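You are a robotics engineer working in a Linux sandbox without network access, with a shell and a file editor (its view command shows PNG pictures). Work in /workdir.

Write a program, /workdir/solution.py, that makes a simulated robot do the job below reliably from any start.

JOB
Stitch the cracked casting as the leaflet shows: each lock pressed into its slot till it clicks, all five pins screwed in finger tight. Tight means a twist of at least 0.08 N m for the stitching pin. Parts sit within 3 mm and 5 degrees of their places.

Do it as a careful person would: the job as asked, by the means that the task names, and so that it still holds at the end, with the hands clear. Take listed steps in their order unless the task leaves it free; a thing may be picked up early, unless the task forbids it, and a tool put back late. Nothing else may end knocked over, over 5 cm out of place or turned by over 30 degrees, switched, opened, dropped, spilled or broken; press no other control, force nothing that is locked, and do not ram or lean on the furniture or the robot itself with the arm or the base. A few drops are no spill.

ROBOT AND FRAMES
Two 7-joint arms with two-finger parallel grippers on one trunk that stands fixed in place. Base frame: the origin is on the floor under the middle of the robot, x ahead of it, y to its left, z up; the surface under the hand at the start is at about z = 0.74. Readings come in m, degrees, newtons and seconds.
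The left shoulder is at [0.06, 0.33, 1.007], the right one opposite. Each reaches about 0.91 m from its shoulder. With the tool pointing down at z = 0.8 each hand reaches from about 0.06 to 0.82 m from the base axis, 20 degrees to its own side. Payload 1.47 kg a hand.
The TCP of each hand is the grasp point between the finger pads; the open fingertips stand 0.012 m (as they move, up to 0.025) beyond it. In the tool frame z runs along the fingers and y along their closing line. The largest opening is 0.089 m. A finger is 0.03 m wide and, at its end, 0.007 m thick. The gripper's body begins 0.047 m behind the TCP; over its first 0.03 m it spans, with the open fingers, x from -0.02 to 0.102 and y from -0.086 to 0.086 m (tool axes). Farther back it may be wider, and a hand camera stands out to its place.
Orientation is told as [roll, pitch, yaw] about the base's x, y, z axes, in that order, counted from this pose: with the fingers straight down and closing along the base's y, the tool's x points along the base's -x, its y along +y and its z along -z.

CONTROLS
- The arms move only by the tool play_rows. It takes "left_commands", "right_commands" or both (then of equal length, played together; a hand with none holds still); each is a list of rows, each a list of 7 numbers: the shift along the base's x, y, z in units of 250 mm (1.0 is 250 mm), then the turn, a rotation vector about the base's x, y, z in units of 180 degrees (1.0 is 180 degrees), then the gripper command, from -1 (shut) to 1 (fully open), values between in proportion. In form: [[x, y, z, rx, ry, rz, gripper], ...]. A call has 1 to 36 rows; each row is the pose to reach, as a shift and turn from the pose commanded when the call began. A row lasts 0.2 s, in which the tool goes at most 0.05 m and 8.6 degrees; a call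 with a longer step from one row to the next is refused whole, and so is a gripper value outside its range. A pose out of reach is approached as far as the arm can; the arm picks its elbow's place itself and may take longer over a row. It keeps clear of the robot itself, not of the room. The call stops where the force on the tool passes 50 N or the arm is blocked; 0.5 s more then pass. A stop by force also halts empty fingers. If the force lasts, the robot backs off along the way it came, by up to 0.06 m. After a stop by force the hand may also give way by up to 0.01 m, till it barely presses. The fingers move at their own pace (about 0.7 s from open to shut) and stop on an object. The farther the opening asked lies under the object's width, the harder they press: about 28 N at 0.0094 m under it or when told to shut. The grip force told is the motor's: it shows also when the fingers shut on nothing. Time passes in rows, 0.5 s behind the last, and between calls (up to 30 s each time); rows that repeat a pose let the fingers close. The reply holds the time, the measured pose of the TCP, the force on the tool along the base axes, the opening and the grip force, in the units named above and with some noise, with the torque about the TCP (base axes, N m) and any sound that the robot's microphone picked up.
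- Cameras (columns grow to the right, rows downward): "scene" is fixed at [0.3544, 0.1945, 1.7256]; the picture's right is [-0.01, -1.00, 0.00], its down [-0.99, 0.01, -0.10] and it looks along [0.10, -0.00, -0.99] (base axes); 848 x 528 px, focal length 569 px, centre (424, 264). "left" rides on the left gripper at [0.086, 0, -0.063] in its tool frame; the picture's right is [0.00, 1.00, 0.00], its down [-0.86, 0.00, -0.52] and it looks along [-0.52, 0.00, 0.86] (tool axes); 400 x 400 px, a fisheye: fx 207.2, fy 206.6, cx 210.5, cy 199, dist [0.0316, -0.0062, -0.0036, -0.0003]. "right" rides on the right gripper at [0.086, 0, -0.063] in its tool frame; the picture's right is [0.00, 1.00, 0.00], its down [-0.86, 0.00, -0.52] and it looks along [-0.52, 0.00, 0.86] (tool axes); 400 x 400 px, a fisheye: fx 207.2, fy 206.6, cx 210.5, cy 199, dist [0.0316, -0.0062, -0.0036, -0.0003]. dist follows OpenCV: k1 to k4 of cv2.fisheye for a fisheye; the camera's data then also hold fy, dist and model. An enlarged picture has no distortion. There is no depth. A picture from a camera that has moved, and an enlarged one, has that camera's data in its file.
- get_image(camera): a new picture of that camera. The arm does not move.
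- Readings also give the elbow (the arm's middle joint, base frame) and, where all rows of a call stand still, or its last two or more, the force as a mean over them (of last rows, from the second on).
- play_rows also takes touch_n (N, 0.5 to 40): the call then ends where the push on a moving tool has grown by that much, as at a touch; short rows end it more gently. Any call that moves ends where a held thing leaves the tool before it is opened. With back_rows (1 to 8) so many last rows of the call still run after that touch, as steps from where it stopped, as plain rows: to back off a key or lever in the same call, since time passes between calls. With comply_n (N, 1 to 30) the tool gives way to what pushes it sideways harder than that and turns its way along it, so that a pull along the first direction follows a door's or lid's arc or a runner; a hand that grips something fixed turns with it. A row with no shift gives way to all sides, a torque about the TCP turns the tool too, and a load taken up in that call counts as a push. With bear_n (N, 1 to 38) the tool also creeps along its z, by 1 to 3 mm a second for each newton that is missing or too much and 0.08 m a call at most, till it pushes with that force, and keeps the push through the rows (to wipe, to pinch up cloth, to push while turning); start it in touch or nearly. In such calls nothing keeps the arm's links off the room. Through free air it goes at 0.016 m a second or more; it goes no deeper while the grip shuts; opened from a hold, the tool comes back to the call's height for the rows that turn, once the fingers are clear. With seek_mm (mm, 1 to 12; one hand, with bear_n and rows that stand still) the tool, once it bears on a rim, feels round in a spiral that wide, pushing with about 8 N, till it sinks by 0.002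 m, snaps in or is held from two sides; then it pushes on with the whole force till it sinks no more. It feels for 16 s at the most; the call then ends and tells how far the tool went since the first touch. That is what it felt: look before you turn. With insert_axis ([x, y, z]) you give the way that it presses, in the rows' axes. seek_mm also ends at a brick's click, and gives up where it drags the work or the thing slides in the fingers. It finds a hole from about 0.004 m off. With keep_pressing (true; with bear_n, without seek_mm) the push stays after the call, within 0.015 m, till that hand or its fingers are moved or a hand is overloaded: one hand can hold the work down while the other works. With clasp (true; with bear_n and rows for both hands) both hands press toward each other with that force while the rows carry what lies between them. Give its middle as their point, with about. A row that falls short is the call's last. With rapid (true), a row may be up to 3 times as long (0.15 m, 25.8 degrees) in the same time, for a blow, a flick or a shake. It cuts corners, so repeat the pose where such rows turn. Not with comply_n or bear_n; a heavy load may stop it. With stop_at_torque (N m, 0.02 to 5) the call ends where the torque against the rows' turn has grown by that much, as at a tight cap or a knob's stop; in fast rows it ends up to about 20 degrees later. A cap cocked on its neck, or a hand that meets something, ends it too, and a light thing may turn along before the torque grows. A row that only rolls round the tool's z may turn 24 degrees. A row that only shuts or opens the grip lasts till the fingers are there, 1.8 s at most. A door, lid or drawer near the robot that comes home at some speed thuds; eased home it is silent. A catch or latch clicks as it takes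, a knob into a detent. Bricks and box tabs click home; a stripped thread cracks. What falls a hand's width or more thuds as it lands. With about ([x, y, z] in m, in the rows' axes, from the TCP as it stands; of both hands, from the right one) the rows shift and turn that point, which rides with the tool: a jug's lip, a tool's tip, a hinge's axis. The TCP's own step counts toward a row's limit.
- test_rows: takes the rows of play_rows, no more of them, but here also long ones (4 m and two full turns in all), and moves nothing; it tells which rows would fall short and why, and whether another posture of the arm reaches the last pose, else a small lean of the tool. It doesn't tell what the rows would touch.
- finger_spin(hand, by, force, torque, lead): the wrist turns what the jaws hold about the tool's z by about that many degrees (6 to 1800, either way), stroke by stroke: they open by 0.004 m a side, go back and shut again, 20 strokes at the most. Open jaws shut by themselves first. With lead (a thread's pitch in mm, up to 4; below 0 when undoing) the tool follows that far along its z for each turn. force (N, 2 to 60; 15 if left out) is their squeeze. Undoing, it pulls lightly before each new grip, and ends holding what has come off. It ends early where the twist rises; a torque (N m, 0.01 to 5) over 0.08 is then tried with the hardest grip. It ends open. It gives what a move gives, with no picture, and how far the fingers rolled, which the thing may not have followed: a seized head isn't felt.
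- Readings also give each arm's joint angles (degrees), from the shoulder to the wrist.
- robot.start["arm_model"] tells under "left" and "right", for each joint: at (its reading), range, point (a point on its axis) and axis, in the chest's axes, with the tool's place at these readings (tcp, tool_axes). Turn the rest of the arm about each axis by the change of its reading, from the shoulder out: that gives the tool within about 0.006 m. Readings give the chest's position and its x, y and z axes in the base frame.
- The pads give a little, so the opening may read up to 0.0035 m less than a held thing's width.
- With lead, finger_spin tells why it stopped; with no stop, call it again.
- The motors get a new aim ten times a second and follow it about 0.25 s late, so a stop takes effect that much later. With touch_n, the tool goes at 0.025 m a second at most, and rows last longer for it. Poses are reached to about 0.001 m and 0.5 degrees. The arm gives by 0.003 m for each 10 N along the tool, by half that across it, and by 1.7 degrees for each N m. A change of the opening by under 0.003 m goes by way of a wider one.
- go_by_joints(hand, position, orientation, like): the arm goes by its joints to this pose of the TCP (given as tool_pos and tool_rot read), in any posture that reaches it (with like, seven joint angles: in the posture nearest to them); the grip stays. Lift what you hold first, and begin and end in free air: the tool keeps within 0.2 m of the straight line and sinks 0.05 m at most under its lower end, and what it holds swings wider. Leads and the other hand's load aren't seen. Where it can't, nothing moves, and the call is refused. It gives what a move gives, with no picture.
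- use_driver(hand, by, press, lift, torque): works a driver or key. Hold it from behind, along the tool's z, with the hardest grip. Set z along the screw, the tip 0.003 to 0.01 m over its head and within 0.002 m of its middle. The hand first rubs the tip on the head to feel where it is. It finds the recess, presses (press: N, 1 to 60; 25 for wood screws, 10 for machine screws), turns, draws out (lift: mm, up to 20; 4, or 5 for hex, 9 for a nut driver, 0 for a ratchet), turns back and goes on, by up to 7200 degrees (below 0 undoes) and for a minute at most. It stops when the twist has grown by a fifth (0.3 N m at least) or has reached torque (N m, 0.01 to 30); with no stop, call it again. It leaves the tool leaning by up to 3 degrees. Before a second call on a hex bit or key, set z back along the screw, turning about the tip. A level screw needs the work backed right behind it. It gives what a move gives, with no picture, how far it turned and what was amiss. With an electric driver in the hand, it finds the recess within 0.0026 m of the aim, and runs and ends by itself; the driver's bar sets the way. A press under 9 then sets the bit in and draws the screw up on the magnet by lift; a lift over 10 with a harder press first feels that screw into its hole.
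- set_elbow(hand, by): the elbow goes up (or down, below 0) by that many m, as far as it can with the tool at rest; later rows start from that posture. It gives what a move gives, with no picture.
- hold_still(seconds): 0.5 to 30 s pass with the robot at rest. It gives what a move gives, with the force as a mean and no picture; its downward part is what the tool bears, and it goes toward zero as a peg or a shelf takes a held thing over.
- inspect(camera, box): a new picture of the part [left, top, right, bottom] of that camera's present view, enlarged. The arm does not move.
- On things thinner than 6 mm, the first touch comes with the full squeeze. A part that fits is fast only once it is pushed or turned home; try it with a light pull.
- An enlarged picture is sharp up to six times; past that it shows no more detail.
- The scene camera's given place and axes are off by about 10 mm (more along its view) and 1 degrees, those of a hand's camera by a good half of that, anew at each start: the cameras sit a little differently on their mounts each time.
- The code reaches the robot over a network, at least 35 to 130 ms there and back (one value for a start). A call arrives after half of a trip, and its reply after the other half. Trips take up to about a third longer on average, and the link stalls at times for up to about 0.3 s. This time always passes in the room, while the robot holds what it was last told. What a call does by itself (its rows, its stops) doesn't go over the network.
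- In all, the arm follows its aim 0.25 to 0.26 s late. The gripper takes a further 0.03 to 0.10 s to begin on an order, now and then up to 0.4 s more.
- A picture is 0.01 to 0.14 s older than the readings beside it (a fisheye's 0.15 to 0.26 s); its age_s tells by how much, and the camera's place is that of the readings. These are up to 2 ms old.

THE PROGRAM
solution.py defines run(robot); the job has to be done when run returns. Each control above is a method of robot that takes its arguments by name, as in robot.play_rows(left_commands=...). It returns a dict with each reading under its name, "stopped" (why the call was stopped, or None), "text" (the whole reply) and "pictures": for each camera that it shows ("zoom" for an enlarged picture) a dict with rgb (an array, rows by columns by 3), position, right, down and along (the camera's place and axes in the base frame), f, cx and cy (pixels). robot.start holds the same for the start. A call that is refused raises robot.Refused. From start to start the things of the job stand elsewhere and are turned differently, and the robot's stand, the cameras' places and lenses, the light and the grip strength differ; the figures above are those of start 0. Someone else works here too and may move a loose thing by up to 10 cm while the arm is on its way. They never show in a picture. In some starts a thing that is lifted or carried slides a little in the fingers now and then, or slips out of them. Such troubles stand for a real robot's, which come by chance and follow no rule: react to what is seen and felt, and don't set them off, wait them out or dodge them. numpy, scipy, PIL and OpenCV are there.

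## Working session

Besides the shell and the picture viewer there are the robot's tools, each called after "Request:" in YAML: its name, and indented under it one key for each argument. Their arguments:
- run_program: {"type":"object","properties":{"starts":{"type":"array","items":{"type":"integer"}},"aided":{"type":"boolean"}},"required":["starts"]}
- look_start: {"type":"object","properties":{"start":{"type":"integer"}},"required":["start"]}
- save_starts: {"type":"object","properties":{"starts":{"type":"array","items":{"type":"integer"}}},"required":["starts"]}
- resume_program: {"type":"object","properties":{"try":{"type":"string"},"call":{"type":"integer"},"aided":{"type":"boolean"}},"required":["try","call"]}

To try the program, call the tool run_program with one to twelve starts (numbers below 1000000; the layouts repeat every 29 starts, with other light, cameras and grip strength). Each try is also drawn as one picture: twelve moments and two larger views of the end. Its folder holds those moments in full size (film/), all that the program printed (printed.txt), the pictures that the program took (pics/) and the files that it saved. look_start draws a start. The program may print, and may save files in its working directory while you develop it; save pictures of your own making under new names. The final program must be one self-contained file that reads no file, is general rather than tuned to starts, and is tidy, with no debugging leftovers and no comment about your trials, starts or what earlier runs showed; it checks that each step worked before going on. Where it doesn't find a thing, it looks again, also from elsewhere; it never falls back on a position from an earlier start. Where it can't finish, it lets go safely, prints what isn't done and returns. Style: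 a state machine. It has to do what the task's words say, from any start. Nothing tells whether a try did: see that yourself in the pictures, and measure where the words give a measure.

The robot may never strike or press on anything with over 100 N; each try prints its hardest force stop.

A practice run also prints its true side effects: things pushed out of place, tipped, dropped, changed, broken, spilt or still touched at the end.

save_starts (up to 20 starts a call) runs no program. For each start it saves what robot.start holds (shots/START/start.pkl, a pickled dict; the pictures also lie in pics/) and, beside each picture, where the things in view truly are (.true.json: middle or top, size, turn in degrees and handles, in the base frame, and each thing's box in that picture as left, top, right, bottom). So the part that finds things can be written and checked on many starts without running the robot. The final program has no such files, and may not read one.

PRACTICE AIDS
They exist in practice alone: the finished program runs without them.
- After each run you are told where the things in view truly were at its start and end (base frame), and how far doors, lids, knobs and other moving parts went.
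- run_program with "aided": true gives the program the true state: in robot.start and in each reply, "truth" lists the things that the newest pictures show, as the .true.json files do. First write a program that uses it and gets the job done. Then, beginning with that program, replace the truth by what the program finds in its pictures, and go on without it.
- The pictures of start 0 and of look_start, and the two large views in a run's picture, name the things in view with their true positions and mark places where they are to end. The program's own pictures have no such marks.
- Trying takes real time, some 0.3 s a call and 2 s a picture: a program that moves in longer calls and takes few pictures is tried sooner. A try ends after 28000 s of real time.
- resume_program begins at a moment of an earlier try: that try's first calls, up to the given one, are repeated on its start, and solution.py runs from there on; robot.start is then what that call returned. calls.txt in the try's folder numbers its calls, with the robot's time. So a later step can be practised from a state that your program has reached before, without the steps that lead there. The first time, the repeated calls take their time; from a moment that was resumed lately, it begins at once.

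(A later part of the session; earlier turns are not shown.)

View /workdir/v/s145.png

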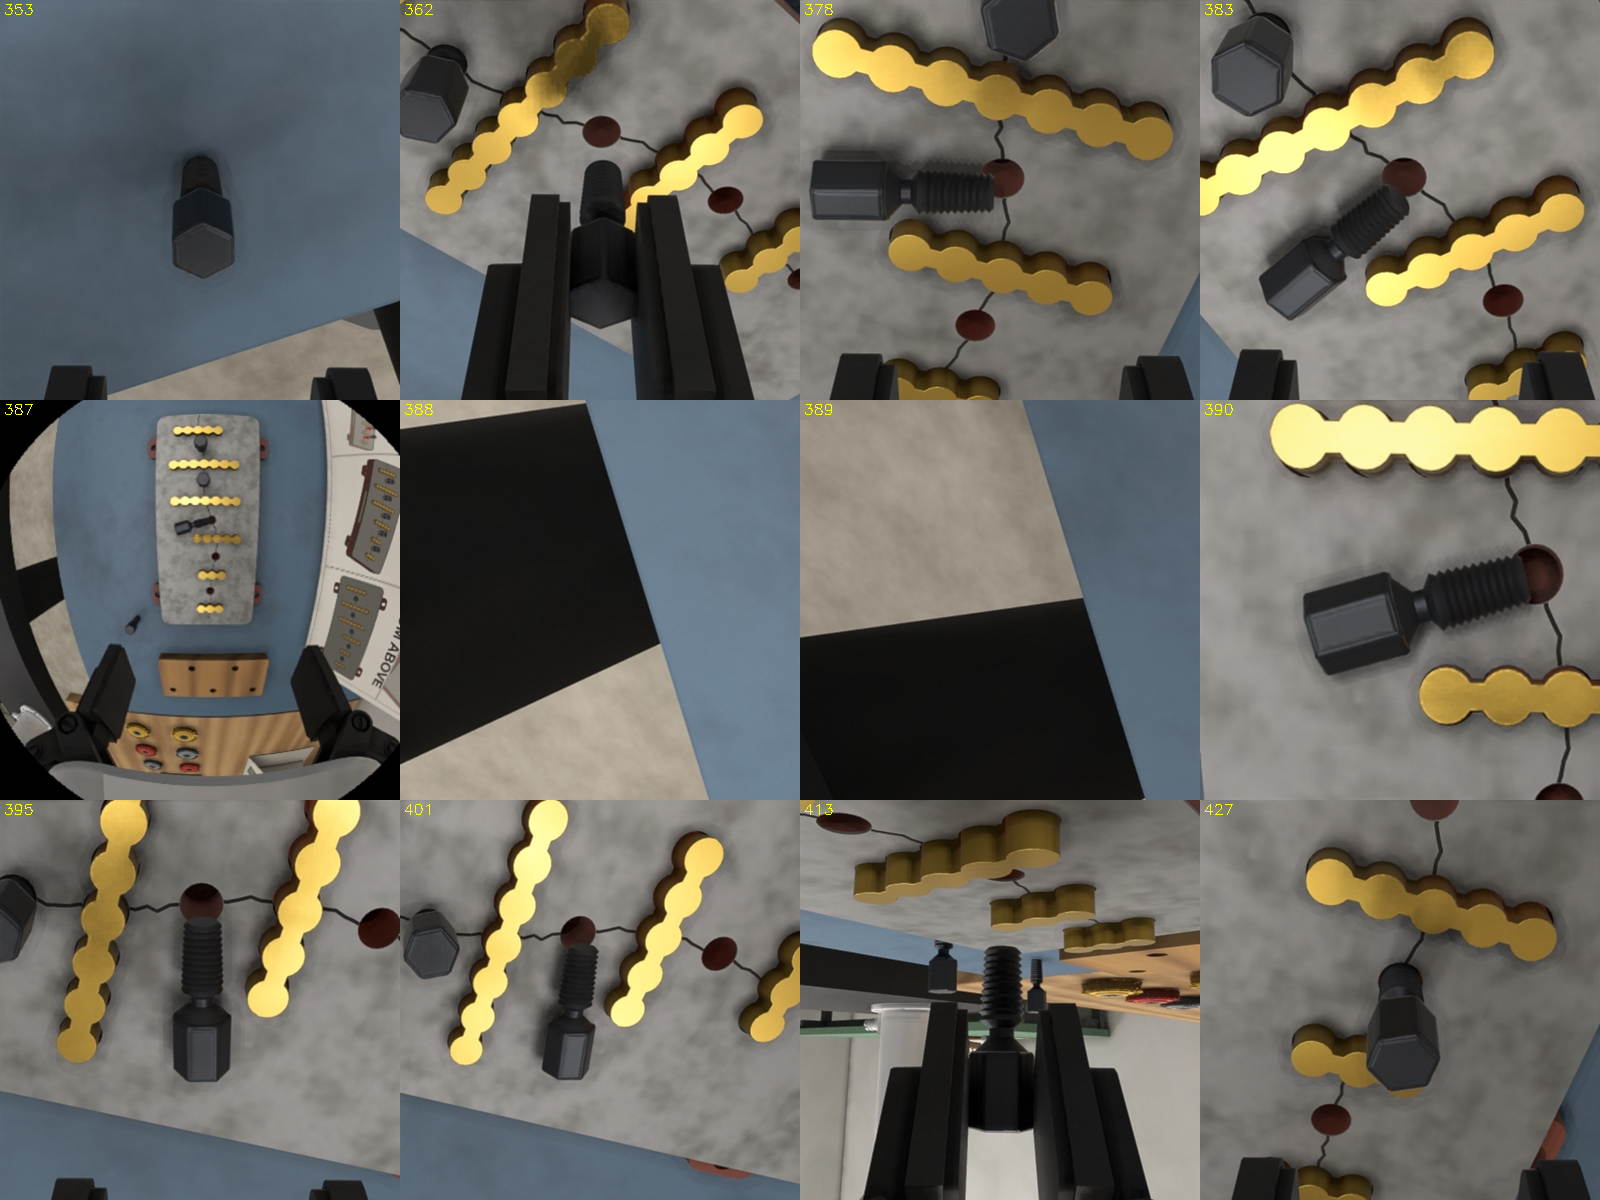

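Request:
run_program:
  starts: [146,147,148,149,150,151,152,153,154,155,156,157]

```text
start 146: the program ran to its end; ended at 876 s after 524 calls; force stops 0; side effects: none; picture: runs/029_start146/film.png
truly, at the start (base frame, m): medium stitching lock middle [0.659, 0.563, 0.748], turned -77.0 degrees; long stitching lock middle [0.61, 0.408, 0.748], turned 37.0 degrees; long stitching lock middle [0.764, 0.345, 0.748], turned -173.0 degrees; medium stitching lock middle [0.592, 0.492, 0.748], turned 84.0 degrees; short stitching lock middle [0.519, 0.373, 0.748], turned -81.0 degrees; short stitching lock middle [0.476, 0.318, 0.748], turned 113.0 degrees; stitching pin middle [0.523, 0.245, 0.759], turned 68.0 degrees; stitching pin middle [0.765, -0.059, 0.759], turned -83.0 degrees; stitching pin middle [0.527, 0.135, 0.759], turned 99.0 degrees; stitching pin middle [0.749, 0.113, 0.759], turned 156.0 degrees; stitching pin middle [0.51, -0.055, 0.759], turned -27.0 degrees; pin rack middle [0.642, -0.015, 0.749], turned -90.0 degrees; brass wire wheel middle [0.477, -0.197, 0.747], turned -56.0 degrees; brass wire wheel middle [0.582, -0.197, 0.747], turned -39.0 degrees; cracked casting middle [0.632, 0.22, 0.753], turned -90.0 degrees; red nylon wheel middle [0.477, -0.291, 0.747], turned -22.0 degrees
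truly, at the end (base frame, m): medium stitching lock middle [0.621, 0.325, 0.765], turned -90.0 degrees; long stitching lock middle [0.63, 0.241, 0.765], turned -90.0 degrees; long stitching lock middle [0.628, 0.283, 0.765], turned 90.0 degrees; medium stitching lock middle [0.643, 0.199, 0.765], turned 91.0 degrees; short stitching lock middle [0.638, 0.157, 0.765], turned -90.0 degrees; short stitching lock middle [0.636, 0.115, 0.765], turned 90.0 degrees; stitching pin middle [0.628, 0.262, 0.771], turned 89.0 degrees; stitching pin middle [0.636, 0.136, 0.771], turned -72.0 degrees; stitching pin middle [0.625, 0.304, 0.771], turned 151.0 degrees; stitching pin middle [0.642, 0.178, 0.771], turned 148.0 degrees; stitching pin middle [0.637, 0.22, 0.771], turned 10.0 degrees; steel wire wheel middle [0.477, -0.385, 0.747], turned -73.0 degrees; brush head gearbox middle [0.55, -0.535, 0.81], turned -90.0 degrees; spacer collar middle [0.447, -0.67, 0.747], turned -90.0 degrees; spacer collar middle [0.512, -0.67, 0.747], turned -21.0 degrees; red nylon wheel middle [0.477, -0.291, 0.747], turned -22.0 degrees
PICK: the fingers shut to 0 mm, not on the short lock
All six locks are pressed in and all five pins are tight.

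start 147: the program ran to its end; ended at 828 s after 539 calls; force stops 0; side effects: none; picture: runs/029_start147/film.png
truly, at the start (base frame, m): medium stitching lock middle [0.791, 0.47, 0.748], turned -121.0 degrees; long stitching lock middle [0.513, 0.447, 0.748], turned -172.0 degrees; long stitching lock middle [0.662, 0.55, 0.748], turned -33.0 degrees; medium stitching lock middle [0.469, 0.206, 0.748], turned -155.0 degrees; short stitching lock middle [0.626, 0.388, 0.748], turned 49.0 degrees; short stitching lock middle [0.668, 0.468, 0.748], turned -31.0 degrees; stitching pin middle [0.393, 0.185, 0.759], turned 39.0 degrees; stitching pin middle [0.783, -0.105, 0.759], turned 138.0 degrees; stitching pin middle [0.68, 0.254, 0.759], turned -14.0 degrees; stitching pin middle [0.425, 0.284, 0.759], turned 36.0 degrees; stitching pin middle [0.518, -0.033, 0.759], turned 49.0 degrees; pin rack middle [0.513, 0.014, 0.749], turned -102.0 degrees; brass wire wheel middle [0.427, -0.197, 0.747], turned -56.0 degrees; cracked casting middle [0.582, 0.22, 0.753], turned -90.0 degrees; brass wire wheel middle [0.532, -0.197, 0.747], turned -39.0 degrees
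truly, at the end (base frame, m): medium stitching lock middle [0.593, 0.199, 0.765], turned -90.0 degrees; long stitching lock middle [0.578, 0.283, 0.765], turned -89.0 degrees; long stitching lock middle [0.58, 0.241, 0.765], turned -90.0 degrees; medium stitching lock middle [0.57, 0.325, 0.765], turned -89.0 degrees; short stitching lock middle [0.588, 0.157, 0.765], turned 90.0 degrees; short stitching lock middle [0.586, 0.115, 0.765], turned -90.0 degrees; stitching pin middle [0.578, 0.262, 0.771], turned 72.0 degrees; stitching pin middle [0.586, 0.136, 0.771], turned 149.0 degrees; stitching pin middle [0.592, 0.178, 0.771], turned -51.0 degrees; stitching pin middle [0.575, 0.304, 0.771], turned 92.0 degrees; stitching pin middle [0.587, 0.22, 0.771], turned 131.0 degrees; brush head gearbox middle [0.5, -0.535, 0.81], turned -90.0 degrees; steel wire wheel middle [0.427, -0.385, 0.747], turned -73.0 degrees; spacer collar middle [0.397, -0.67, 0.747], turned -90.0 degrees; spacer collar middle [0.462, -0.67, 0.747], turned -21.0 degrees; red nylon wheel middle [0.427, -0.291, 0.747], turned -22.0 degrees
All six locks are pressed in and all five pins are tight.

start 148: the program ran to its end; ended at 888 s after 541 calls; force stops 0; side effects: none; picture: runs/029_start148/film.png
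truly, at the start (base frame, m): medium stitching lock middle [0.525, 0.029, 0.748], turned 170.0 degrees; long stitching lock middle [0.726, 0.305, 0.748], turned -47.0 degrees; long stitching lock middle [0.466, 0.095, 0.748], turned 139.0 degrees; medium stitching lock middle [0.475, 0.275, 0.748], turned 74.0 degrees; short stitching lock middle [0.631, 0.354, 0.748], turned -1.0 degrees; short stitching lock middle [0.445, 0.39, 0.748], turned 11.0 degrees; stitching pin middle [0.792, -0.221, 0.759], turned -50.0 degrees; stitching pin middle [0.514, -0.026, 0.759], turned -59.0 degrees; stitching pin middle [0.442, -0.244, 0.759], turned 45.0 degrees; stitching pin middle [0.735, 0.128, 0.759], turned -129.0 degrees; stitching pin middle [0.554, -0.24, 0.759], turned 51.0 degrees; cracked casting middle [0.632, 0.07, 0.753], turned -90.0 degrees; brass wire wheel middle [0.477, -0.347, 0.747], turned -56.0 degrees; pin rack middle [0.642, -0.165, 0.749], turned -90.0 degrees; brass wire wheel middle [0.582, -0.347, 0.747], turned -39.0 degrees; red nylon wheel middle [0.477, -0.441, 0.747], turned -22.0 degrees
truly, at the end (base frame, m): medium stitching lock middle [0.643, 0.049, 0.765], turned -90.0 degrees; long stitching lock middle [0.628, 0.133, 0.765], turned -90.0 degrees; long stitching lock middle [0.63, 0.091, 0.765], turned 90.0 degrees; medium stitching lock middle [0.621, 0.175, 0.765], turned 90.0 degrees; short stitching lock middle [0.636, -0.035, 0.765], turned -90.0 degrees; short stitching lock middle [0.638, 0.007, 0.765], turned -90.0 degrees; stitching pin middle [0.636, -0.014, 0.771], turned -35.0 degrees; stitching pin middle [0.625, 0.154, 0.771], turned 6.0 degrees; stitching pin middle [0.628, 0.112, 0.771], turned 133.0 degrees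; stitching pin middle [0.637, 0.07, 0.771], turned -50.0 degrees; stitching pin middle [0.642, 0.028, 0.771], turned 73.0 degrees; steel wire wheel middle [0.477, -0.535, 0.747], turned -73.0 degrees; red nylon wheel middle [0.477, -0.441, 0.747], turned -22.0 degrees; wooden caddy middle [0.417, 0.675, 0.762], turned -90.0 degrees; brass wire wheel middle [0.477, -0.347, 0.747], turned -56.0 degrees; red nylon wheel middle [0.582, -0.535, 0.747], turned -5.0 degrees
INSERT: the pin stopped 1.5 mm deep
All six locks are pressed in and all five pins are tight.

start 149: the program ran to its end; ended at 813 s after 490 calls; force stops 0; side effects: none; picture: runs/029_start149/film.png
truly, at the start (base frame, m): medium stitching lock middle [0.717, 0.4, 0.748], turned 133.0 degrees; long stitching lock middle [0.619, 0.305, 0.748], turned -97.0 degrees; long stitching lock middle [0.483, 0.423, 0.748], turned -167.0 degrees; medium stitching lock middle [0.584, 0.362, 0.748], turned -80.0 degrees; short stitching lock middle [0.373, 0.128, 0.748], turned 124.0 degrees; short stitching lock middle [0.51, 0.298, 0.748], turned -38.0 degrees; stitching pin middle [0.379, -0.156, 0.759], turned 93.0 degrees; stitching pin middle [0.364, 0.22, 0.759], turned 163.0 degrees; stitching pin middle [0.638, 0.165, 0.759], turned 91.0 degrees; stitching pin middle [0.653, 0.004, 0.759], turned 135.0 degrees; stitching pin middle [0.598, -0.043, 0.759], turned -170.0 degrees; pin rack middle [0.542, -0.115, 0.749], turned -90.0 degrees; brass wire wheel middle [0.482, -0.297, 0.747], turned -39.0 degrees; brass wire wheel middle [0.377, -0.297, 0.747], turned -56.0 degrees; cracked casting middle [0.532, 0.12, 0.753], turned -90.0 degrees; steel wire wheel middle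 [0.482, -0.391, 0.747], turned -90.0 degrees
truly, at the end (base frame, m): medium stitching lock middle [0.543, 0.099, 0.765], turned 90.0 degrees; long stitching lock middle [0.528, 0.183, 0.765], turned -90.0 degrees; long stitching lock middle [0.53, 0.141, 0.765], turned 90.0 degrees; medium stitching lock middle [0.521, 0.225, 0.765], turned -90.0 degrees; short stitching lock middle [0.536, 0.015, 0.765], turned 90.0 degrees; short stitching lock middle [0.538, 0.057, 0.765], turned -90.0 degrees; stitching pin middle [0.542, 0.078, 0.771], turned 131.0 degrees; stitching pin middle [0.528, 0.162, 0.771], turned -169.0 degrees; stitching pin middle [0.537, 0.12, 0.771], turned 90.0 degrees; stitching pin middle [0.536, 0.036, 0.771], turned -132.0 degrees; stitching pin middle [0.525, 0.204, 0.771], turned -150.0 degrees; steel wire wheel middle [0.377, -0.485, 0.747], turned -73.0 degrees; red nylon wheel middle [0.377, -0.391, 0.747], turned -22.0 degrees; red nylon wheel middle [0.482, -0.485, 0.747], turned -5.0 degrees; brush head gearbox middle [0.45, -0.635, 0.81], turned -90.0 degrees; steel wire wheel middle [0.482, -0.391, 0.747], turned -90.0 degrees
All six locks are pressed in and all five pins are tight.

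start 150: the program ran to its end; ended at 900 s after 567 calls; force stops 0; side effects: none; picture: runs/029_start150/film.png
truly, at the start (base frame, m): medium stitching lock middle [0.475, 0.387, 0.748], turned -48.0 degrees; long stitching lock middle [0.71, 0.315, 0.748], turned 152.0 degrees; long stitching lock middle [0.623, 0.272, 0.748], turned -81.0 degrees; medium stitching lock middle [0.569, 0.311, 0.748], turned -105.0 degrees; short stitching lock middle [0.6, 0.374, 0.748], turned -22.0 degrees; short stitching lock middle [0.475, 0.249, 0.748], turned 178.0 degrees; stitching pin middle [0.759, -0.176, 0.759], turned -2.0 degrees; stitching pin middle [0.812, -0.245, 0.759], turned 156.0 degrees; stitching pin middle [0.53, -0.174, 0.759], turned 2.0 degrees; stitching pin middle [0.474, -0.107, 0.759], turned -74.0 degrees; stitching pin middle [0.763, -0.143, 0.759], turned 144.0 degrees; brush head gearbox middle [0.55, -0.685, 0.81], turned -90.0 degrees; steel wire wheel middle [0.477, -0.535, 0.747], turned -73.0 degrees; red nylon wheel middle [0.582, -0.535, 0.747], turned -5.0 degrees; red nylon wheel middle [0.477, -0.441, 0.747], turned -22.0 degrees; spacer collar middle [0.512, -0.82, 0.747], turned -21.0 degrees
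truly, at the end (base frame, m): medium stitching lock middle [0.643, 0.049, 0.765], turned -90.0 degrees; long stitching lock middle [0.63, 0.091, 0.765], turned 89.0 degrees; long stitching lock middle [0.628, 0.133, 0.765], turned -90.0 degrees; medium stitching lock middle [0.621, 0.175, 0.765], turned -90.0 degrees; short stitching lock middle [0.636, -0.035, 0.765], turned -90.0 degrees; short stitching lock middle [0.638, 0.007, 0.765], turned -90.0 degrees; stitching pin middle [0.642, 0.028, 0.771], turned 10.0 degrees; stitching pin middle [0.636, -0.014, 0.771], turned 168.0 degrees; stitching pin middle [0.625, 0.154, 0.771], turned 71.0 degrees; stitching pin middle [0.628, 0.112, 0.771], turned 7.0 degrees; stitching pin middle [0.637, 0.07, 0.771], turned 148.0 degrees; steel wire wheel middle [0.477, -0.535, 0.747], turned -73.0 degrees; red nylon wheel middle [0.477, -0.441, 0.747], turned -22.0 degrees; wooden caddy middle [0.417, 0.675, 0.762], turned -90.0 degrees; brass wire wheel middle [0.477, -0.347, 0.747], turned -56.0 degrees; red nylon wheel middle [0.582, -0.535, 0.747], turned -5.0 degrees
PICK: the fingers shut to 0 mm, not on the medium lock
All six locks are pressed in and all five pins are tight.

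start 151: the program ran to its end; ended at 926 s after 554 calls; force stops 0; side effects: none; picture: runs/029_start151/film.png
truly, at the start (base frame, m): medium stitching lock middle [0.668, 0.464, 0.748], turned 54.0 degrees; long stitching lock middle [0.556, 0.355, 0.748], turned 34.0 degrees; long stitching lock middle [0.427, 0.061, 0.748], turned 158.0 degrees; medium stitching lock middle [0.539, 0.438, 0.748], turned 155.0 degrees; short stitching lock middle [0.448, 0.16, 0.748], turned -128.0 degrees; short stitching lock middle [0.672, 0.305, 0.748], turned -178.0 degrees; stitching pin middle [0.542, -0.205, 0.759], turned -76.0 degrees; stitching pin middle [0.609, -0.206, 0.759], turned 45.0 degrees; stitching pin middle [0.771, -0.173, 0.759], turned 156.0 degrees; stitching pin middle [0.704, -0.062, 0.759], turned 79.0 degrees; stitching pin middle [0.393, -0.095, 0.759], turned 92.0 degrees; pin rack middle [0.592, -0.115, 0.749], turned -90.0 degrees; brass wire wheel middle [0.427, -0.297, 0.747], turned -56.0 degrees; cracked casting middle [0.582, 0.12, 0.753], turned -90.0 degrees; brass wire wheel middle [0.532, -0.297, 0.747], turned -39.0 degrees; red nylon wheel middle [0.427, -0.391, 0.747], turned -22.0 degrees
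truly, at the end (base frame, m): medium stitching lock middle [0.571, 0.225, 0.765], turned 90.0 degrees; long stitching lock middle [0.58, 0.141, 0.765], turned -90.0 degrees; long stitching lock middle [0.578, 0.183, 0.765], turned 90.0 degrees; medium stitching lock middle [0.593, 0.099, 0.765], turned 90.0 degrees; short stitching lock middle [0.588, 0.057, 0.765], turned -90.0 degrees; short stitching lock middle [0.586, 0.015, 0.765], turned 90.0 degrees; stitching pin middle [0.578, 0.162, 0.771], turned -50.0 degrees; stitching pin middle [0.592, 0.078, 0.771], turned 73.0 degrees; stitching pin middle [0.586, 0.036, 0.771], turned 168.0 degrees; stitching pin middle [0.587, 0.12, 0.771], turned 95.0 degrees; stitching pin middle [0.575, 0.204, 0.771], turned 132.0 degrees; steel wire wheel middle [0.427, -0.485, 0.747], turned -73.0 degrees; red nylon wheel middle [0.427, -0.391, 0.747], turned -22.0 degrees; brush head gearbox middle [0.5, -0.635, 0.81], turned -90.0 degrees; red nylon wheel middle [0.532, -0.485, 0.747], turned -5.0 degrees; wooden caddy middle [0.367, 0.725, 0.762], turned -90.0 degrees
All six locks are pressed in and all five pins are tight.

start 152: the program ran to its end; ended at 829 s after 517 calls; force stops 0; side effects: none; picture: runs/029_start152/film.png
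truly, at the start (base frame, m): medium stitching lock middle [0.581, 0.435, 0.748], turned 53.0 degrees; long stitching lock middle [0.5, 0.424, 0.748], turned 162.0 degrees; long stitching lock middle [0.396, 0.4, 0.748], turned 78.0 degrees; medium stitching lock middle [0.415, 0.263, 0.748], turned 50.0 degrees; short stitching lock middle [0.509, 0.35, 0.748], turned 105.0 degrees; short stitching lock middle [0.44, 0.482, 0.748], turned -104.0 degrees; stitching pin middle [0.424, -0.137, 0.759], turned 176.0 degrees; stitching pin middle [0.414, -0.061, 0.759], turned -38.0 degrees; stitching pin middle [0.714, -0.081, 0.759], turned 111.0 degrees; stitching pin middle [0.514, -0.157, 0.759], turned -74.0 degrees; stitching pin middle [0.662, -0.134, 0.759], turned -161.0 degrees; pin rack middle [0.542, -0.065, 0.749], turned -90.0 degrees; brass wire wheel middle [0.482, -0.247, 0.747], turned -39.0 degrees; brass wire wheel middle [0.377, -0.247, 0.747], turned -56.0 degrees; steel wire wheel middle [0.482, -0.341, 0.747], turned -90.0 degrees; red nylon wheel middle [0.377, -0.341, 0.747], turned -22.0 degrees
truly, at the end (base frame, m): medium stitching lock middle [0.543, 0.149, 0.765], turned 91.0 degrees; long stitching lock middle [0.53, 0.191, 0.765], turned 90.0 degrees; long stitching lock middle [0.528, 0.233, 0.765], turned 90.0 degrees; medium stitching lock middle [0.521, 0.275, 0.765], turned 90.0 degrees; short stitching lock middle [0.536, 0.065, 0.765], turned 90.0 degrees; short stitching lock middle [0.538, 0.107, 0.765], turned -90.0 degrees; stitching pin middle [0.525, 0.254, 0.771], turned -109.0 degrees; stitching pin middle [0.528, 0.212, 0.771], turned 68.0 degrees; stitching pin middle [0.542, 0.128, 0.771], turned 129.0 degrees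; stitching pin middle [0.537, 0.17, 0.771], turned 10.0 degrees; stitching pin middle [0.536, 0.086, 0.771], turned -150.0 degrees; steel wire wheel middle [0.377, -0.435, 0.747], turned -73.0 degrees; brush head gearbox middle [0.45, -0.585, 0.81], turned -90.0 degrees; red nylon wheel middle [0.482, -0.435, 0.747], turned -5.0 degrees; red nylon wheel middle [0.377, -0.341, 0.747], turned -22.0 degrees; steel wire wheel middle [0.482, -0.341, 0.747], turned -90.0 degrees
PICK: the short lock has slipped out
All six locks are pressed in and all five pins are tight.

start 153: the program ran to its end; ended at 842 s after 533 calls; force stops 0; side effects: none; picture: runs/029_start153/film.png
truly, at the start (base frame, m): medium stitching lock middle [0.457, 0.139, 0.748], turned 51.0 degrees; long stitching lock middle [0.416, 0.416, 0.748], turned -15.0 degrees; long stitching lock middle [0.638, 0.495, 0.748], turned 96.0 degrees; medium stitching lock middle [0.463, 0.251, 0.748], turned 47.0 degrees; short stitching lock middle [0.568, 0.335, 0.748], turned -74.0 degrees; short stitching lock middle [0.624, 0.366, 0.748], turned -168.0 degrees; stitching pin middle [0.636, 0.01, 0.759], turned -49.0 degrees; stitching pin middle [0.632, -0.149, 0.759], turned 153.0 degrees; stitching pin middle [0.391, 0.145, 0.759], turned 158.0 degrees; stitching pin middle [0.683, 0.09, 0.759], turned 79.0 degrees; stitching pin middle [0.382, -0.002, 0.759], turned -3.0 degrees; pin rack middle [0.592, -0.065, 0.749], turned -90.0 degrees; cracked casting middle [0.582, 0.17, 0.753], turned -90.0 degrees; brass wire wheel middle [0.427, -0.247, 0.747], turned -56.0 degrees; brass wire wheel middle [0.532, -0.247, 0.747], turned -39.0 degrees; red nylon wheel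 middle [0.427, -0.341, 0.747], turned -22.0 degrees
truly, at the end (base frame, m): medium stitching lock middle [0.571, 0.275, 0.765], turned 90.0 degrees; long stitching lock middle [0.58, 0.191, 0.765], turned -90.0 degrees; long stitching lock middle [0.578, 0.233, 0.765], turned 90.0 degrees; medium stitching lock middle [0.593, 0.149, 0.765], turned 90.0 degrees; short stitching lock middle [0.588, 0.107, 0.765], turned -90.0 degrees; short stitching lock middle [0.586, 0.065, 0.765], turned 90.0 degrees; stitching pin middle [0.587, 0.17, 0.771], turned 7.0 degrees; stitching pin middle [0.586, 0.086, 0.771], turned 169.0 degrees; stitching pin middle [0.575, 0.254, 0.771], turned -169.0 degrees; stitching pin middle [0.578, 0.212, 0.771], turned 130.0 degrees; stitching pin middle [0.592, 0.128, 0.771], turned 72.0 degrees; steel wire wheel middle [0.427, -0.435, 0.747], turned -73.0 degrees; brush head gearbox middle [0.5, -0.585, 0.81], turned -90.0 degrees; red nylon wheel middle [0.427, -0.341, 0.747], turned -22.0 degrees; red nylon wheel middle [0.532, -0.435, 0.747], turned -5.0 degrees; spacer collar middle [0.397, -0.72, 0.747], turned -90.0 degrees
All six locks are pressed in and all five pins are tight.

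start 154: the program ran to its end; ended at 870 s after 550 calls; force stops 0; side effects: none; picture: runs/029_start154/film.png
truly, at the start (base frame, m): medium stitching lock middle [0.497, 0.227, 0.748], turned 150.0 degrees; long stitching lock middle [0.789, 0.406, 0.748], turned 173.0 degrees; long stitching lock middle [0.642, 0.402, 0.748], turned 94.0 degrees; medium stitching lock middle [0.859, 0.378, 0.748], turned -97.0 degrees; short stitching lock middle [0.726, 0.371, 0.748], turned 146.0 degrees; short stitching lock middle [0.591, 0.482, 0.748], turned -102.0 degrees; stitching pin middle [0.562, 0.071, 0.759], turned 120.0 degrees; stitching pin middle [0.806, 0.094, 0.759], turned 153.0 degrees; stitching pin middle [0.583, 0.133, 0.759], turned -141.0 degrees; stitching pin middle [0.6, -0.098, 0.76], turned -57.0 degrees; stitching pin middle [0.529, 0.114, 0.759], turned 165.0 degrees; cracked casting middle [0.682, 0.12, 0.753], turned -90.0 degrees; pin rack middle [0.691, -0.12, 0.749], turned -92.0 degrees; brass wire wheel middle [0.527, -0.297, 0.747], turned -56.0 degrees; wooden caddy middle [0.467, 0.725, 0.762], turned -90.0 degrees; brass wire wheel middle [0.632, -0.297, 0.747], turned -39.0 degrees
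truly, at the end (base frame, m): medium stitching lock middle [0.693, 0.099, 0.765], turned 90.0 degrees; long stitching lock middle [0.68, 0.141, 0.765], turned 90.0 degrees; long stitching lock middle [0.678, 0.183, 0.765], turned 90.0 degrees; medium stitching lock middle [0.671, 0.225, 0.765], turned -91.0 degrees; short stitching lock middle [0.686, 0.015, 0.765], turned 90.0 degrees; short stitching lock middle [0.688, 0.057, 0.765], turned -90.0 degrees; stitching pin middle [0.678, 0.162, 0.771], turned -174.0 degrees; stitching pin middle [0.692, 0.078, 0.771], turned 148.0 degrees; stitching pin middle [0.675, 0.204, 0.771], turned -112.0 degrees; stitching pin middle [0.686, 0.036, 0.771], turned 26.0 degrees; stitching pin middle [0.687, 0.12, 0.771], turned 172.0 degrees; steel wire wheel middle [0.527, -0.485, 0.747], turned -73.0 degrees; red nylon wheel middle [0.527, -0.391, 0.747], turned -22.0 degrees; wooden caddy middle [0.467, 0.725, 0.762], turned -90.0 degrees; brass wire wheel middle [0.527, -0.297, 0.747], turned -56.0 degrees; brush head gearbox middle [0.6, -0.635, 0.81], turned -90.0 degrees
CARRY: the pin has slipped out
All six locks are pressed in and all five pins are tight.

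start 155: the program ran to its end; ended at 968 s after 582 calls; force stops 0; side effects: none; picture: runs/029_start155/film.png
truly, at the start (base frame, m): medium stitching lock middle [0.425, 0.115, 0.748], turned -66.0 degrees; long stitching lock middle [0.456, 0.356, 0.748], turned 179.0 degrees; long stitching lock middle [0.704, 0.444, 0.748], turned -84.0 degrees; medium stitching lock middle [0.734, 0.359, 0.748], turned -147.0 degrees; short stitching lock middle [0.567, 0.334, 0.748], turned -161.0 degrees; short stitching lock middle [0.527, 0.351, 0.748], turned -172.0 degrees; stitching pin middle [0.687, 0.103, 0.759], turned -117.0 degrees; stitching pin middle [0.482, -0.013, 0.759], turned -37.0 degrees; stitching pin middle [0.413, 0.012, 0.759], turned -165.0 degrees; stitching pin middle [0.649, -0.046, 0.759], turned 129.0 degrees; stitching pin middle [0.748, -0.187, 0.759], turned 36.0 degrees; pin rack middle [0.592, -0.115, 0.749], turned -90.0 degrees; brass wire wheel middle [0.427, -0.297, 0.747], turned -56.0 degrees; brass wire wheel middle [0.532, -0.297, 0.747], turned -39.0 degrees; cracked casting middle [0.582, 0.12, 0.753], turned -90.0 degrees; red nylon wheel middle [0.427, -0.391, 0.747], turned -22.0 degrees
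truly, at the end (base frame, m): medium stitching lock middle [0.593, 0.099, 0.765], turned -90.0 degrees; long stitching lock middle [0.58, 0.141, 0.765], turned 90.0 degrees; long stitching lock middle [0.578, 0.183, 0.765], turned -90.0 degrees; medium stitching lock middle [0.571, 0.225, 0.765], turned 90.0 degrees; short stitching lock middle [0.586, 0.015, 0.765], turned 90.0 degrees; short stitching lock middle [0.588, 0.057, 0.765], turned 91.0 degrees; stitching pin middle [0.587, 0.12, 0.771], turned 9.0 degrees; stitching pin middle [0.575, 0.204, 0.771], turned 10.0 degrees; stitching pin middle [0.578, 0.162, 0.771], turned -110.0 degrees; stitching pin middle [0.592, 0.078, 0.771], turned -174.0 degrees; stitching pin middle [0.586, 0.036, 0.771], turned 129.0 degrees; steel wire wheel middle [0.427, -0.485, 0.747], turned -73.0 degrees; red nylon wheel middle [0.427, -0.391, 0.747], turned -22.0 degrees; brush head gearbox middle [0.5, -0.635, 0.81], turned -90.0 degrees; red nylon wheel middle [0.532, -0.485, 0.747], turned -5.0 degrees; wooden caddy middle [0.367, 0.725, 0.762], turned -90.0 degrees
CARRY: the short lock has slipped out
All six locks are pressed in and all five pins are tight.

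start 156: the program ran to its end; ended at 803 s after 497 calls; force stops 0; side effects: none; picture: runs/029_start156/film.png
truly, at the start (base frame, m): medium stitching lock middle [0.736, 0.349, 0.748], turned 26.0 degrees; long stitching lock middle [0.84, 0.475, 0.748], turned 87.0 degrees; long stitching lock middle [0.653, 0.42, 0.748], turned -89.0 degrees; medium stitching lock middle [0.506, 0.296, 0.748], turned -151.0 degrees; short stitching lock middle [0.62, 0.345, 0.748], turned -142.0 degrees; short stitching lock middle [0.472, 0.429, 0.748], turned 6.0 degrees; stitching pin middle [0.654, -0.042, 0.759], turned 73.0 degrees; stitching pin middle [0.482, -0.098, 0.759], turned 15.0 degrees; stitching pin middle [0.45, -0.087, 0.759], turned 172.0 degrees; stitching pin middle [0.749, 0.214, 0.759], turned -50.0 degrees; stitching pin middle [0.508, -0.163, 0.759], turned 64.0 degrees; wooden caddy middle [0.417, 0.725, 0.762], turned -90.0 degrees; brass wire wheel middle [0.477, -0.297, 0.747], turned -56.0 degrees; pin rack middle [0.642, -0.115, 0.749], turned -90.0 degrees; brass wire wheel middle [0.582, -0.297, 0.747], turned -39.0 degrees; red nylon wheel middle [0.477, -0.391, 0.747], turned -22.0 degrees
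truly, at the end (base frame, m): medium stitching lock middle [0.643, 0.099, 0.765], turned -90.0 degrees; long stitching lock middle [0.63, 0.141, 0.765], turned 90.0 degrees; long stitching lock middle [0.628, 0.183, 0.765], turned -90.0 degrees; medium stitching lock middle [0.621, 0.225, 0.765], turned -90.0 degrees; short stitching lock middle [0.638, 0.057, 0.765], turned -90.0 degrees; short stitching lock middle [0.636, 0.015, 0.765], turned -90.0 degrees; stitching pin middle [0.636, 0.036, 0.771], turned 130.0 degrees; stitching pin middle [0.625, 0.204, 0.771], turned 73.0 degrees; stitching pin middle [0.628, 0.162, 0.771], turned -107.0 degrees; stitching pin middle [0.637, 0.12, 0.771], turned -51.0 degrees; stitching pin middle [0.642, 0.078, 0.771], turned 134.0 degrees; steel wire wheel middle [0.477, -0.485, 0.747], turned -73.0 degrees; red nylon wheel middle [0.477, -0.391, 0.747], turned -22.0 degrees; wooden caddy middle [0.417, 0.725, 0.762], turned -90.0 degrees; brush head gearbox middle [0.55, -0.635, 0.81], turned -90.0 degrees; brass wire wheel middle [0.477, -0.297, 0.747], turned -56.0 degrees
PICK: the fingers shut to 0 mm, not on the medium lock
All six locks are pressed in and all five pins are tight.

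start 157: the program ran to its end; ended at 855 s after 502 calls; force stops 0; side effects: none; picture: runs/029_start157/film.png
truly, at the start (base frame, m): medium stitching lock middle [0.457, 0.294, 0.748], turned -31.0 degrees; long stitching lock middle [0.442, 0.427, 0.748], turned -179.0 degrees; long stitching lock middle [0.359, 0.225, 0.748], turned 163.0 degrees; medium stitching lock middle [0.505, 0.418, 0.748], turned 28.0 degrees; short stitching lock middle [0.694, 0.382, 0.748], turned 71.0 degrees; short stitching lock middle [0.343, 0.311, 0.748], turned 130.0 degrees; stitching pin middle [0.542, -0.042, 0.759], turned -156.0 degrees; stitching pin middle [0.407, -0.048, 0.759], turned -177.0 degrees; stitching pin middle [0.662, -0.196, 0.759], turned 49.0 degrees; stitching pin middle [0.647, 0.122, 0.759], turned -45.0 degrees; stitching pin middle [0.383, -0.113, 0.759], turned 105.0 degrees; pin rack middle [0.542, -0.115, 0.749], turned -90.0 degrees; brass wire wheel middle [0.482, -0.297, 0.747], turned -39.0 degrees; cracked casting middle [0.532, 0.12, 0.753], turned -90.0 degrees; brass wire wheel middle [0.377, -0.297, 0.747], turned -56.0 degrees; steel wire wheel middle [0.482, -0.391, 0.747], turned -90.0 degrees
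truly, at the end (base frame, m): medium stitching lock middle [0.542, 0.099, 0.765], turned -90.0 degrees; long stitching lock middle [0.527, 0.183, 0.765], turned 90.0 degrees; long stitching lock middle [0.529, 0.141, 0.765], turned 90.0 degrees; medium stitching lock middle [0.52, 0.225, 0.765], turned -90.0 degrees; short stitching lock middle [0.538, 0.057, 0.765], turned 90.0 degrees; short stitching lock middle [0.536, 0.015, 0.765], turned 90.0 degrees; stitching pin middle [0.524, 0.204, 0.771], turned -109.0 degrees; stitching pin middle [0.527, 0.162, 0.771], turned -111.0 degrees; stitching pin middle [0.536, 0.036, 0.771], turned 50.0 degrees; stitching pin middle [0.536, 0.12, 0.771], turned -48.0 degrees; stitching pin middle [0.541, 0.078, 0.771], turned 174.0 degrees; steel wire wheel middle [0.377, -0.485, 0.747], turned -73.0 degrees; red nylon wheel middle [0.377, -0.391, 0.747], turned -22.0 degrees; red nylon wheel middle [0.482, -0.485, 0.747], turned -5.0 degrees; brush head gearbox middle [0.45, -0.635, 0.81], turned -90.0 degrees; steel wire wheel middle [0.482, -0.391, 0.747], turned -90.0 degrees
PICK: the fingers shut to 0 mm, not on the long lock
All six locks are pressed in and all five pins are tight.
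```

Request:
run_program:
  starts: [158,159,160,161,162]

```text
start 158: the program ran to its end; ended at 820 s after 488 calls; force stops 0; side effects: none; picture: runs/030_start158/film.png
truly, at the start (base frame, m): medium stitching lock middle [0.38, 0.294, 0.748], turned -80.0 degrees; long stitching lock middle [0.49, 0.343, 0.748], turned -70.0 degrees; long stitching lock middle [0.526, 0.476, 0.748], turned 49.0 degrees; medium stitching lock middle [0.351, 0.146, 0.748], turned -86.0 degrees; short stitching lock middle [0.619, 0.354, 0.748], turned -48.0 degrees; short stitching lock middle [0.637, 0.051, 0.748], turned -173.0 degrees; stitching pin middle [0.398, 0.075, 0.759], turned 104.0 degrees; stitching pin middle [0.376, -0.126, 0.759], turned 9.0 degrees; stitching pin middle [0.409, 0.143, 0.759], turned 146.0 degrees; stitching pin middle [0.412, 0.192, 0.759], turned 94.0 degrees; stitching pin middle [0.349, -0.071, 0.759], turned -164.0 degrees; cracked casting middle [0.532, 0.17, 0.753], turned -90.0 degrees; pin rack middle [0.542, -0.065, 0.749], turned -90.0 degrees; wooden caddy middle [0.317, 0.775, 0.762], turned -90.0 degrees; short divider middle [0.557, 0.8, 0.772], turned -90.0 degrees; long divider middle [0.597, 0.8, 0.772], turned -90.0 degrees
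truly, at the end (base frame, m): medium stitching lock middle [0.543, 0.149, 0.765], turned -90.0 degrees; long stitching lock middle [0.528, 0.233, 0.765], turned -90.0 degrees; long stitching lock middle [0.53, 0.191, 0.765], turned -90.0 degrees; medium stitching lock middle [0.521, 0.275, 0.765], turned -90.0 degrees; short stitching lock middle [0.536, 0.065, 0.765], turned -90.0 degrees; short stitching lock middle [0.538, 0.107, 0.765], turned 90.0 degrees; stitching pin middle [0.537, 0.17, 0.771], turned -170.0 degrees; stitching pin middle [0.536, 0.086, 0.771], turned 51.0 degrees; stitching pin middle [0.525, 0.254, 0.771], turned -170.0 degrees; stitching pin middle [0.528, 0.212, 0.771], turned -170.0 degrees; stitching pin middle [0.542, 0.128, 0.771], turned -108.0 degrees; steel wire wheel middle [0.377, -0.435, 0.747], turned -73.0 degrees; brush head gearbox middle [0.45, -0.585, 0.81], turned -90.0 degrees; red nylon wheel middle [0.377, -0.341, 0.747], turned -22.0 degrees; red nylon wheel middle [0.482, -0.435, 0.747], turned -5.0 degrees; steel wire wheel middle [0.482, -0.341, 0.747], turned -90.0 degrees
All six locks are pressed in and all five pins are tight.

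start 159: the program ran to its end; ended at 902 s after 543 calls; force stops 0; side effects: none; picture: runs/030_start159/film.png
truly, at the start (base frame, m): medium stitching lock middle [0.687, 0.321, 0.748], turned -138.0 degrees; long stitching lock middle [0.652, 0.402, 0.748], turned 112.0 degrees; long stitching lock middle [0.762, 0.434, 0.748], turned 117.0 degrees; medium stitching lock middle [0.48, 0.14, 0.748], turned 43.0 degrees; short stitching lock middle [0.551, 0.256, 0.748], turned -126.0 degrees; short stitching lock middle [0.523, 0.425, 0.748], turned 32.0 degrees; stitching pin middle [0.504, -0.149, 0.759], turned -127.0 degrees; stitching pin middle [0.826, -0.172, 0.759], turned -98.0 degrees; stitching pin middle [0.688, -0.253, 0.759], turned 103.0 degrees; stitching pin middle [0.648, -0.249, 0.759], turned 69.0 degrees; stitching pin middle [0.45, -0.198, 0.759], turned -54.0 degrees; brass wire wheel middle [0.477, -0.347, 0.747], turned -56.0 degrees; pin rack middle [0.642, -0.165, 0.749], turned -90.0 degrees; brass wire wheel middle [0.582, -0.347, 0.747], turned -39.0 degrees; red nylon wheel middle [0.477, -0.441, 0.747], turned -22.0 degrees; cracked casting middle [0.632, 0.07, 0.753], turned -90.0 degrees
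truly, at the end (base frame, m): medium stitching lock middle [0.643, 0.049, 0.765], turned -90.0 degrees; long stitching lock middle [0.628, 0.133, 0.765], turned 90.0 degrees; long stitching lock middle [0.63, 0.091, 0.765], turned 90.0 degrees; medium stitching lock middle [0.621, 0.175, 0.765], turned 90.0 degrees; short stitching lock middle [0.638, 0.007, 0.765], turned -90.0 degrees; short stitching lock middle [0.636, -0.035, 0.765], turned -89.0 degrees; stitching pin middle [0.628, 0.112, 0.771], turned -51.0 degrees; stitching pin middle [0.636, -0.014, 0.771], turned -92.0 degrees; stitching pin middle [0.642, 0.028, 0.771], turned 109.0 degrees; stitching pin middle [0.637, 0.07, 0.771], turned 90.0 degrees; stitching pin middle [0.625, 0.154, 0.771], turned 7.0 degrees; steel wire wheel middle [0.477, -0.535, 0.747], turned -73.0 degrees; red nylon wheel middle [0.477, -0.441, 0.747], turned -22.0 degrees; wooden caddy middle [0.417, 0.675, 0.762], turned -90.0 degrees; brass wire wheel middle [0.477, -0.347, 0.747], turned -56.0 degrees; red nylon wheel middle [0.582, -0.535, 0.747], turned -5.0 degrees
All six locks are pressed in and all five pins are tight.

start 160: the program ran to its end; ended at 828 s after 528 calls; force stops 0; side effects: none; picture: runs/030_start160/film.png
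truly, at the start (base frame, m): medium stitching lock middle [0.426, 0.126, 0.748], turned -26.0 degrees; long stitching lock middle [0.784, 0.445, 0.748], turned 92.0 degrees; long stitching lock middle [0.486, 0.344, 0.748], turned -178.0 degrees; medium stitching lock middle [0.545, 0.478, 0.748], turned 79.0 degrees; short stitching lock middle [0.565, 0.331, 0.748], turned 115.0 degrees; short stitching lock middle [0.699, 0.207, 0.748], turned 112.0 degrees; stitching pin middle [0.692, 0.152, 0.759], turned 73.0 degrees; stitching pin middle [0.463, -0.027, 0.759], turned 50.0 degrees; stitching pin middle [0.475, 0.112, 0.759], turned -42.0 degrees; stitching pin middle [0.689, 0.098, 0.759], turned 158.0 degrees; stitching pin middle [0.405, 0.016, 0.759], turned -85.0 degrees; pin rack middle [0.592, -0.065, 0.749], turned -90.0 degrees; cracked casting middle [0.582, 0.17, 0.753], turned -90.0 degrees; brass wire wheel middle [0.427, -0.247, 0.747], turned -56.0 degrees; brass wire wheel middle [0.532, -0.247, 0.747], turned -39.0 degrees; leaflet middle [0.836, 0.17, 0.873], turned -90.0 degrees
truly, at the end (base frame, m): medium stitching lock middle [0.593, 0.149, 0.765], turned -90.0 degrees; long stitching lock middle [0.578, 0.233, 0.765], turned 90.0 degrees; long stitching lock middle [0.58, 0.191, 0.765], turned 90.0 degrees; medium stitching lock middle [0.571, 0.275, 0.765], turned 89.0 degrees; short stitching lock middle [0.586, 0.065, 0.765], turned 90.0 degrees; short stitching lock middle [0.588, 0.107, 0.765], turned 90.0 degrees; stitching pin middle [0.587, 0.17, 0.771], turned -171.0 degrees; stitching pin middle [0.592, 0.128, 0.771], turned -171.0 degrees; stitching pin middle [0.575, 0.254, 0.771], turned 10.0 degrees; stitching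 pin middle [0.578, 0.212, 0.771], turned -110.0 degrees; stitching pin middle [0.586, 0.086, 0.771], turned 6.0 degrees; steel wire wheel middle [0.427, -0.435, 0.747], turned -73.0 degrees; brush head gearbox middle [0.5, -0.585, 0.81], turned -90.0 degrees; red nylon wheel middle [0.427, -0.341, 0.747], turned -22.0 degrees; red nylon wheel middle [0.532, -0.435, 0.747], turned -5.0 degrees; spacer collar middle [0.397, -0.72, 0.747], turned -90.0 degrees
PICK: the medium lock has slipped out
All six locks are pressed in and all five pins are tight.

start 161: the program ran to its end; ended at 827 s after 494 calls; force stops 0; side effects: none; picture: runs/030_start161/film.png
truly, at the start (base frame, m): medium stitching lock middle [0.499, 0.342, 0.748], turned -128.0 degrees; long stitching lock middle [0.684, 0.123, 0.748], turned -10.0 degrees; long stitching lock middle [0.656, 0.337, 0.748], turned 86.0 degrees; medium stitching lock middle [0.641, 0.391, 0.748], turned -78.0 degrees; short stitching lock middle [0.771, 0.502, 0.748], turned 75.0 degrees; short stitching lock middle [0.406, 0.515, 0.748], turned 154.0 degrees; stitching pin middle [0.608, 0.003, 0.759], turned 90.0 degrees; stitching pin middle [0.447, -0.108, 0.759], turned -21.0 degrees; stitching pin middle [0.418, -0.017, 0.759], turned 25.0 degrees; stitching pin middle [0.728, -0.12, 0.759], turned -43.0 degrees; stitching pin middle [0.394, 0.08, 0.759], turned -26.0 degrees; pin rack middle [0.592, -0.065, 0.749], turned -90.0 degrees; cracked casting middle [0.582, 0.17, 0.753], turned -90.0 degrees; brass wire wheel middle [0.532, -0.247, 0.747], turned -39.0 degrees; brass wire wheel middle [0.427, -0.247, 0.747], turned -56.0 degrees; steel wire wheel middle [0.532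, -0.341, 0.747], turned -90.0 degrees
truly, at the end (base frame, m): medium stitching lock middle [0.593, 0.149, 0.765], turned -90.0 degrees; long stitching lock middle [0.58, 0.191, 0.765], turned -90.0 degrees; long stitching lock middle [0.578, 0.233, 0.765], turned 90.0 degrees; medium stitching lock middle [0.571, 0.275, 0.765], turned -90.0 degrees; short stitching lock middle [0.587, 0.107, 0.765], turned 90.0 degrees; short stitching lock middle [0.585, 0.065, 0.765], turned 90.0 degrees; stitching pin middle [0.575, 0.254, 0.771], turned 132.0 degrees; stitching pin middle [0.587, 0.17, 0.771], turned 70.0 degrees; stitching pin middle [0.592, 0.128, 0.771], turned 70.0 degrees; stitching pin middle [0.585, 0.086, 0.771], turned -30.0 degrees; stitching pin middle [0.578, 0.212, 0.771], turned 69.0 degrees; steel wire wheel middle [0.427, -0.435, 0.747], turned -73.0 degrees; brush head gearbox middle [0.5, -0.585, 0.81], turned -90.0 degrees; red nylon wheel middle [0.427, -0.341, 0.747], turned -22.0 degrees; red nylon wheel middle [0.532, -0.435, 0.747], turned -5.0 degrees; spacer collar middle [0.397, -0.72, 0.747], turned -90.0 degrees
All six locks are pressed in and all five pins are tight.

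start 162: the program ran to its end; ended at 898 s after 553 calls; force stops 0; side effects: none; picture: runs/030_start162/film.png
truly, at the start (base frame, m): medium stitching lock middle [0.412, 0.354, 0.748], turned 87.0 degrees; long stitching lock middle [0.746, 0.551, 0.748], turned 90.0 degrees; long stitching lock middle [0.603, 0.549, 0.748], turned -101.0 degrees; medium stitching lock middle [0.584, 0.4, 0.748], turned 13.0 degrees; short stitching lock middle [0.392, 0.5, 0.748], turned 119.0 degrees; short stitching lock middle [0.698, 0.323, 0.748], turned -103.0 degrees; stitching pin middle [0.681, -0.095, 0.759], turned 151.0 degrees; stitching pin middle [0.703, -0.004, 0.759], turned -122.0 degrees; stitching pin middle [0.494, 0.058, 0.759], turned -179.0 degrees; stitching pin middle [0.696, 0.115, 0.759], turned 116.0 degrees; stitching pin middle [0.709, -0.058, 0.759], turned 25.0 degrees; pin rack middle [0.592, -0.015, 0.749], turned -90.0 degrees; brass wire wheel middle [0.427, -0.197, 0.747], turned -56.0 degrees; brass wire wheel middle [0.532, -0.197, 0.747], turned -39.0 degrees; cracked casting middle [0.582, 0.22, 0.753], turned -90.0 degrees; red nylon wheel middle [0.427, -0.291, 0.747], turned -22.0 degrees
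truly, at the end (base frame, m): medium stitching lock middle [0.57, 0.325, 0.765], turned 90.0 degrees; long stitching lock middle [0.58, 0.241, 0.765], turned 90.0 degrees; long stitching lock middle [0.578, 0.283, 0.765], turned -90.0 degrees; medium stitching lock middle [0.593, 0.199, 0.765], turned -90.0 degrees; short stitching lock middle [0.588, 0.157, 0.765], turned 90.0 degrees; short stitching lock middle [0.586, 0.115, 0.765], turned -89.0 degrees; stitching pin middle [0.592, 0.178, 0.771], turned 169.0 degrees; stitching pin middle [0.587, 0.22, 0.771], turned -109.0 degrees; stitching pin middle [0.574, 0.304, 0.771], turned -151.0 degrees; stitching pin middle [0.578, 0.262, 0.771], turned -170.0 degrees; stitching pin middle [0.586, 0.136, 0.771], turned 27.0 degrees; brush head gearbox middle [0.5, -0.535, 0.81], turned -90.0 degrees; steel wire wheel middle [0.427, -0.385, 0.747], turned -73.0 degrees; spacer collar middle [0.397, -0.67, 0.747], turned -90.0 degrees; spacer collar middle [0.462, -0.67, 0.747], turned -21.0 degrees; red nylon wheel middle [0.427, -0.291, 0.747], turned -22.0 degrees
CARRY: the long lock has slipped out
PICK: the fingers shut to 0 mm, not on the long lock
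INSERT: the pin stopped 0.6 mm deep
All six locks are pressed in and all five pins are tight.
```

```bash
cd /workdir; cmp solution.py runs/030_start162/solution.py && cmp solution.py runs/028_start134/solution.py && echo same; grep -nE "truth|pickle|open\(|imwrite|trial run|TODO|start [0-9]" solution.py; grep -n "^import\|^from" solution.py | tr '\n' ';'; echo; P="runs/028_*/printed.txt runs/029_*/printed.txt runs/030_*/printed.txt"; for k in "slipped out" "shut to" "stopped .* deep" "not where" "does not show" "Not done" "All six"; do echo "$k: $(cat $P | grep -c "$k") in $(grep -l "$k" $P | wc -l) tries"; done
```

```text
same
6:import math;7:from collections import Counter, namedtuple;8:from enum import Enum, auto;9:from functools import lru_cache;10:from itertools import compress, product;12:import cv2;13:import numpy as np;14:from scipy import ndimage;15:from scipy.optimize import least_squares;16:from scipy.spatial.transform import Rotation;
slipped out: 14 in 10 tries
shut to: 8 in 8 tries
stopped .* deep: 2 in 2 tries
not where: 1 in 1 tries
does not show: 2 in 1 tries
Not done: 0 in 0 tries
All six: 29 in 29 tries
```

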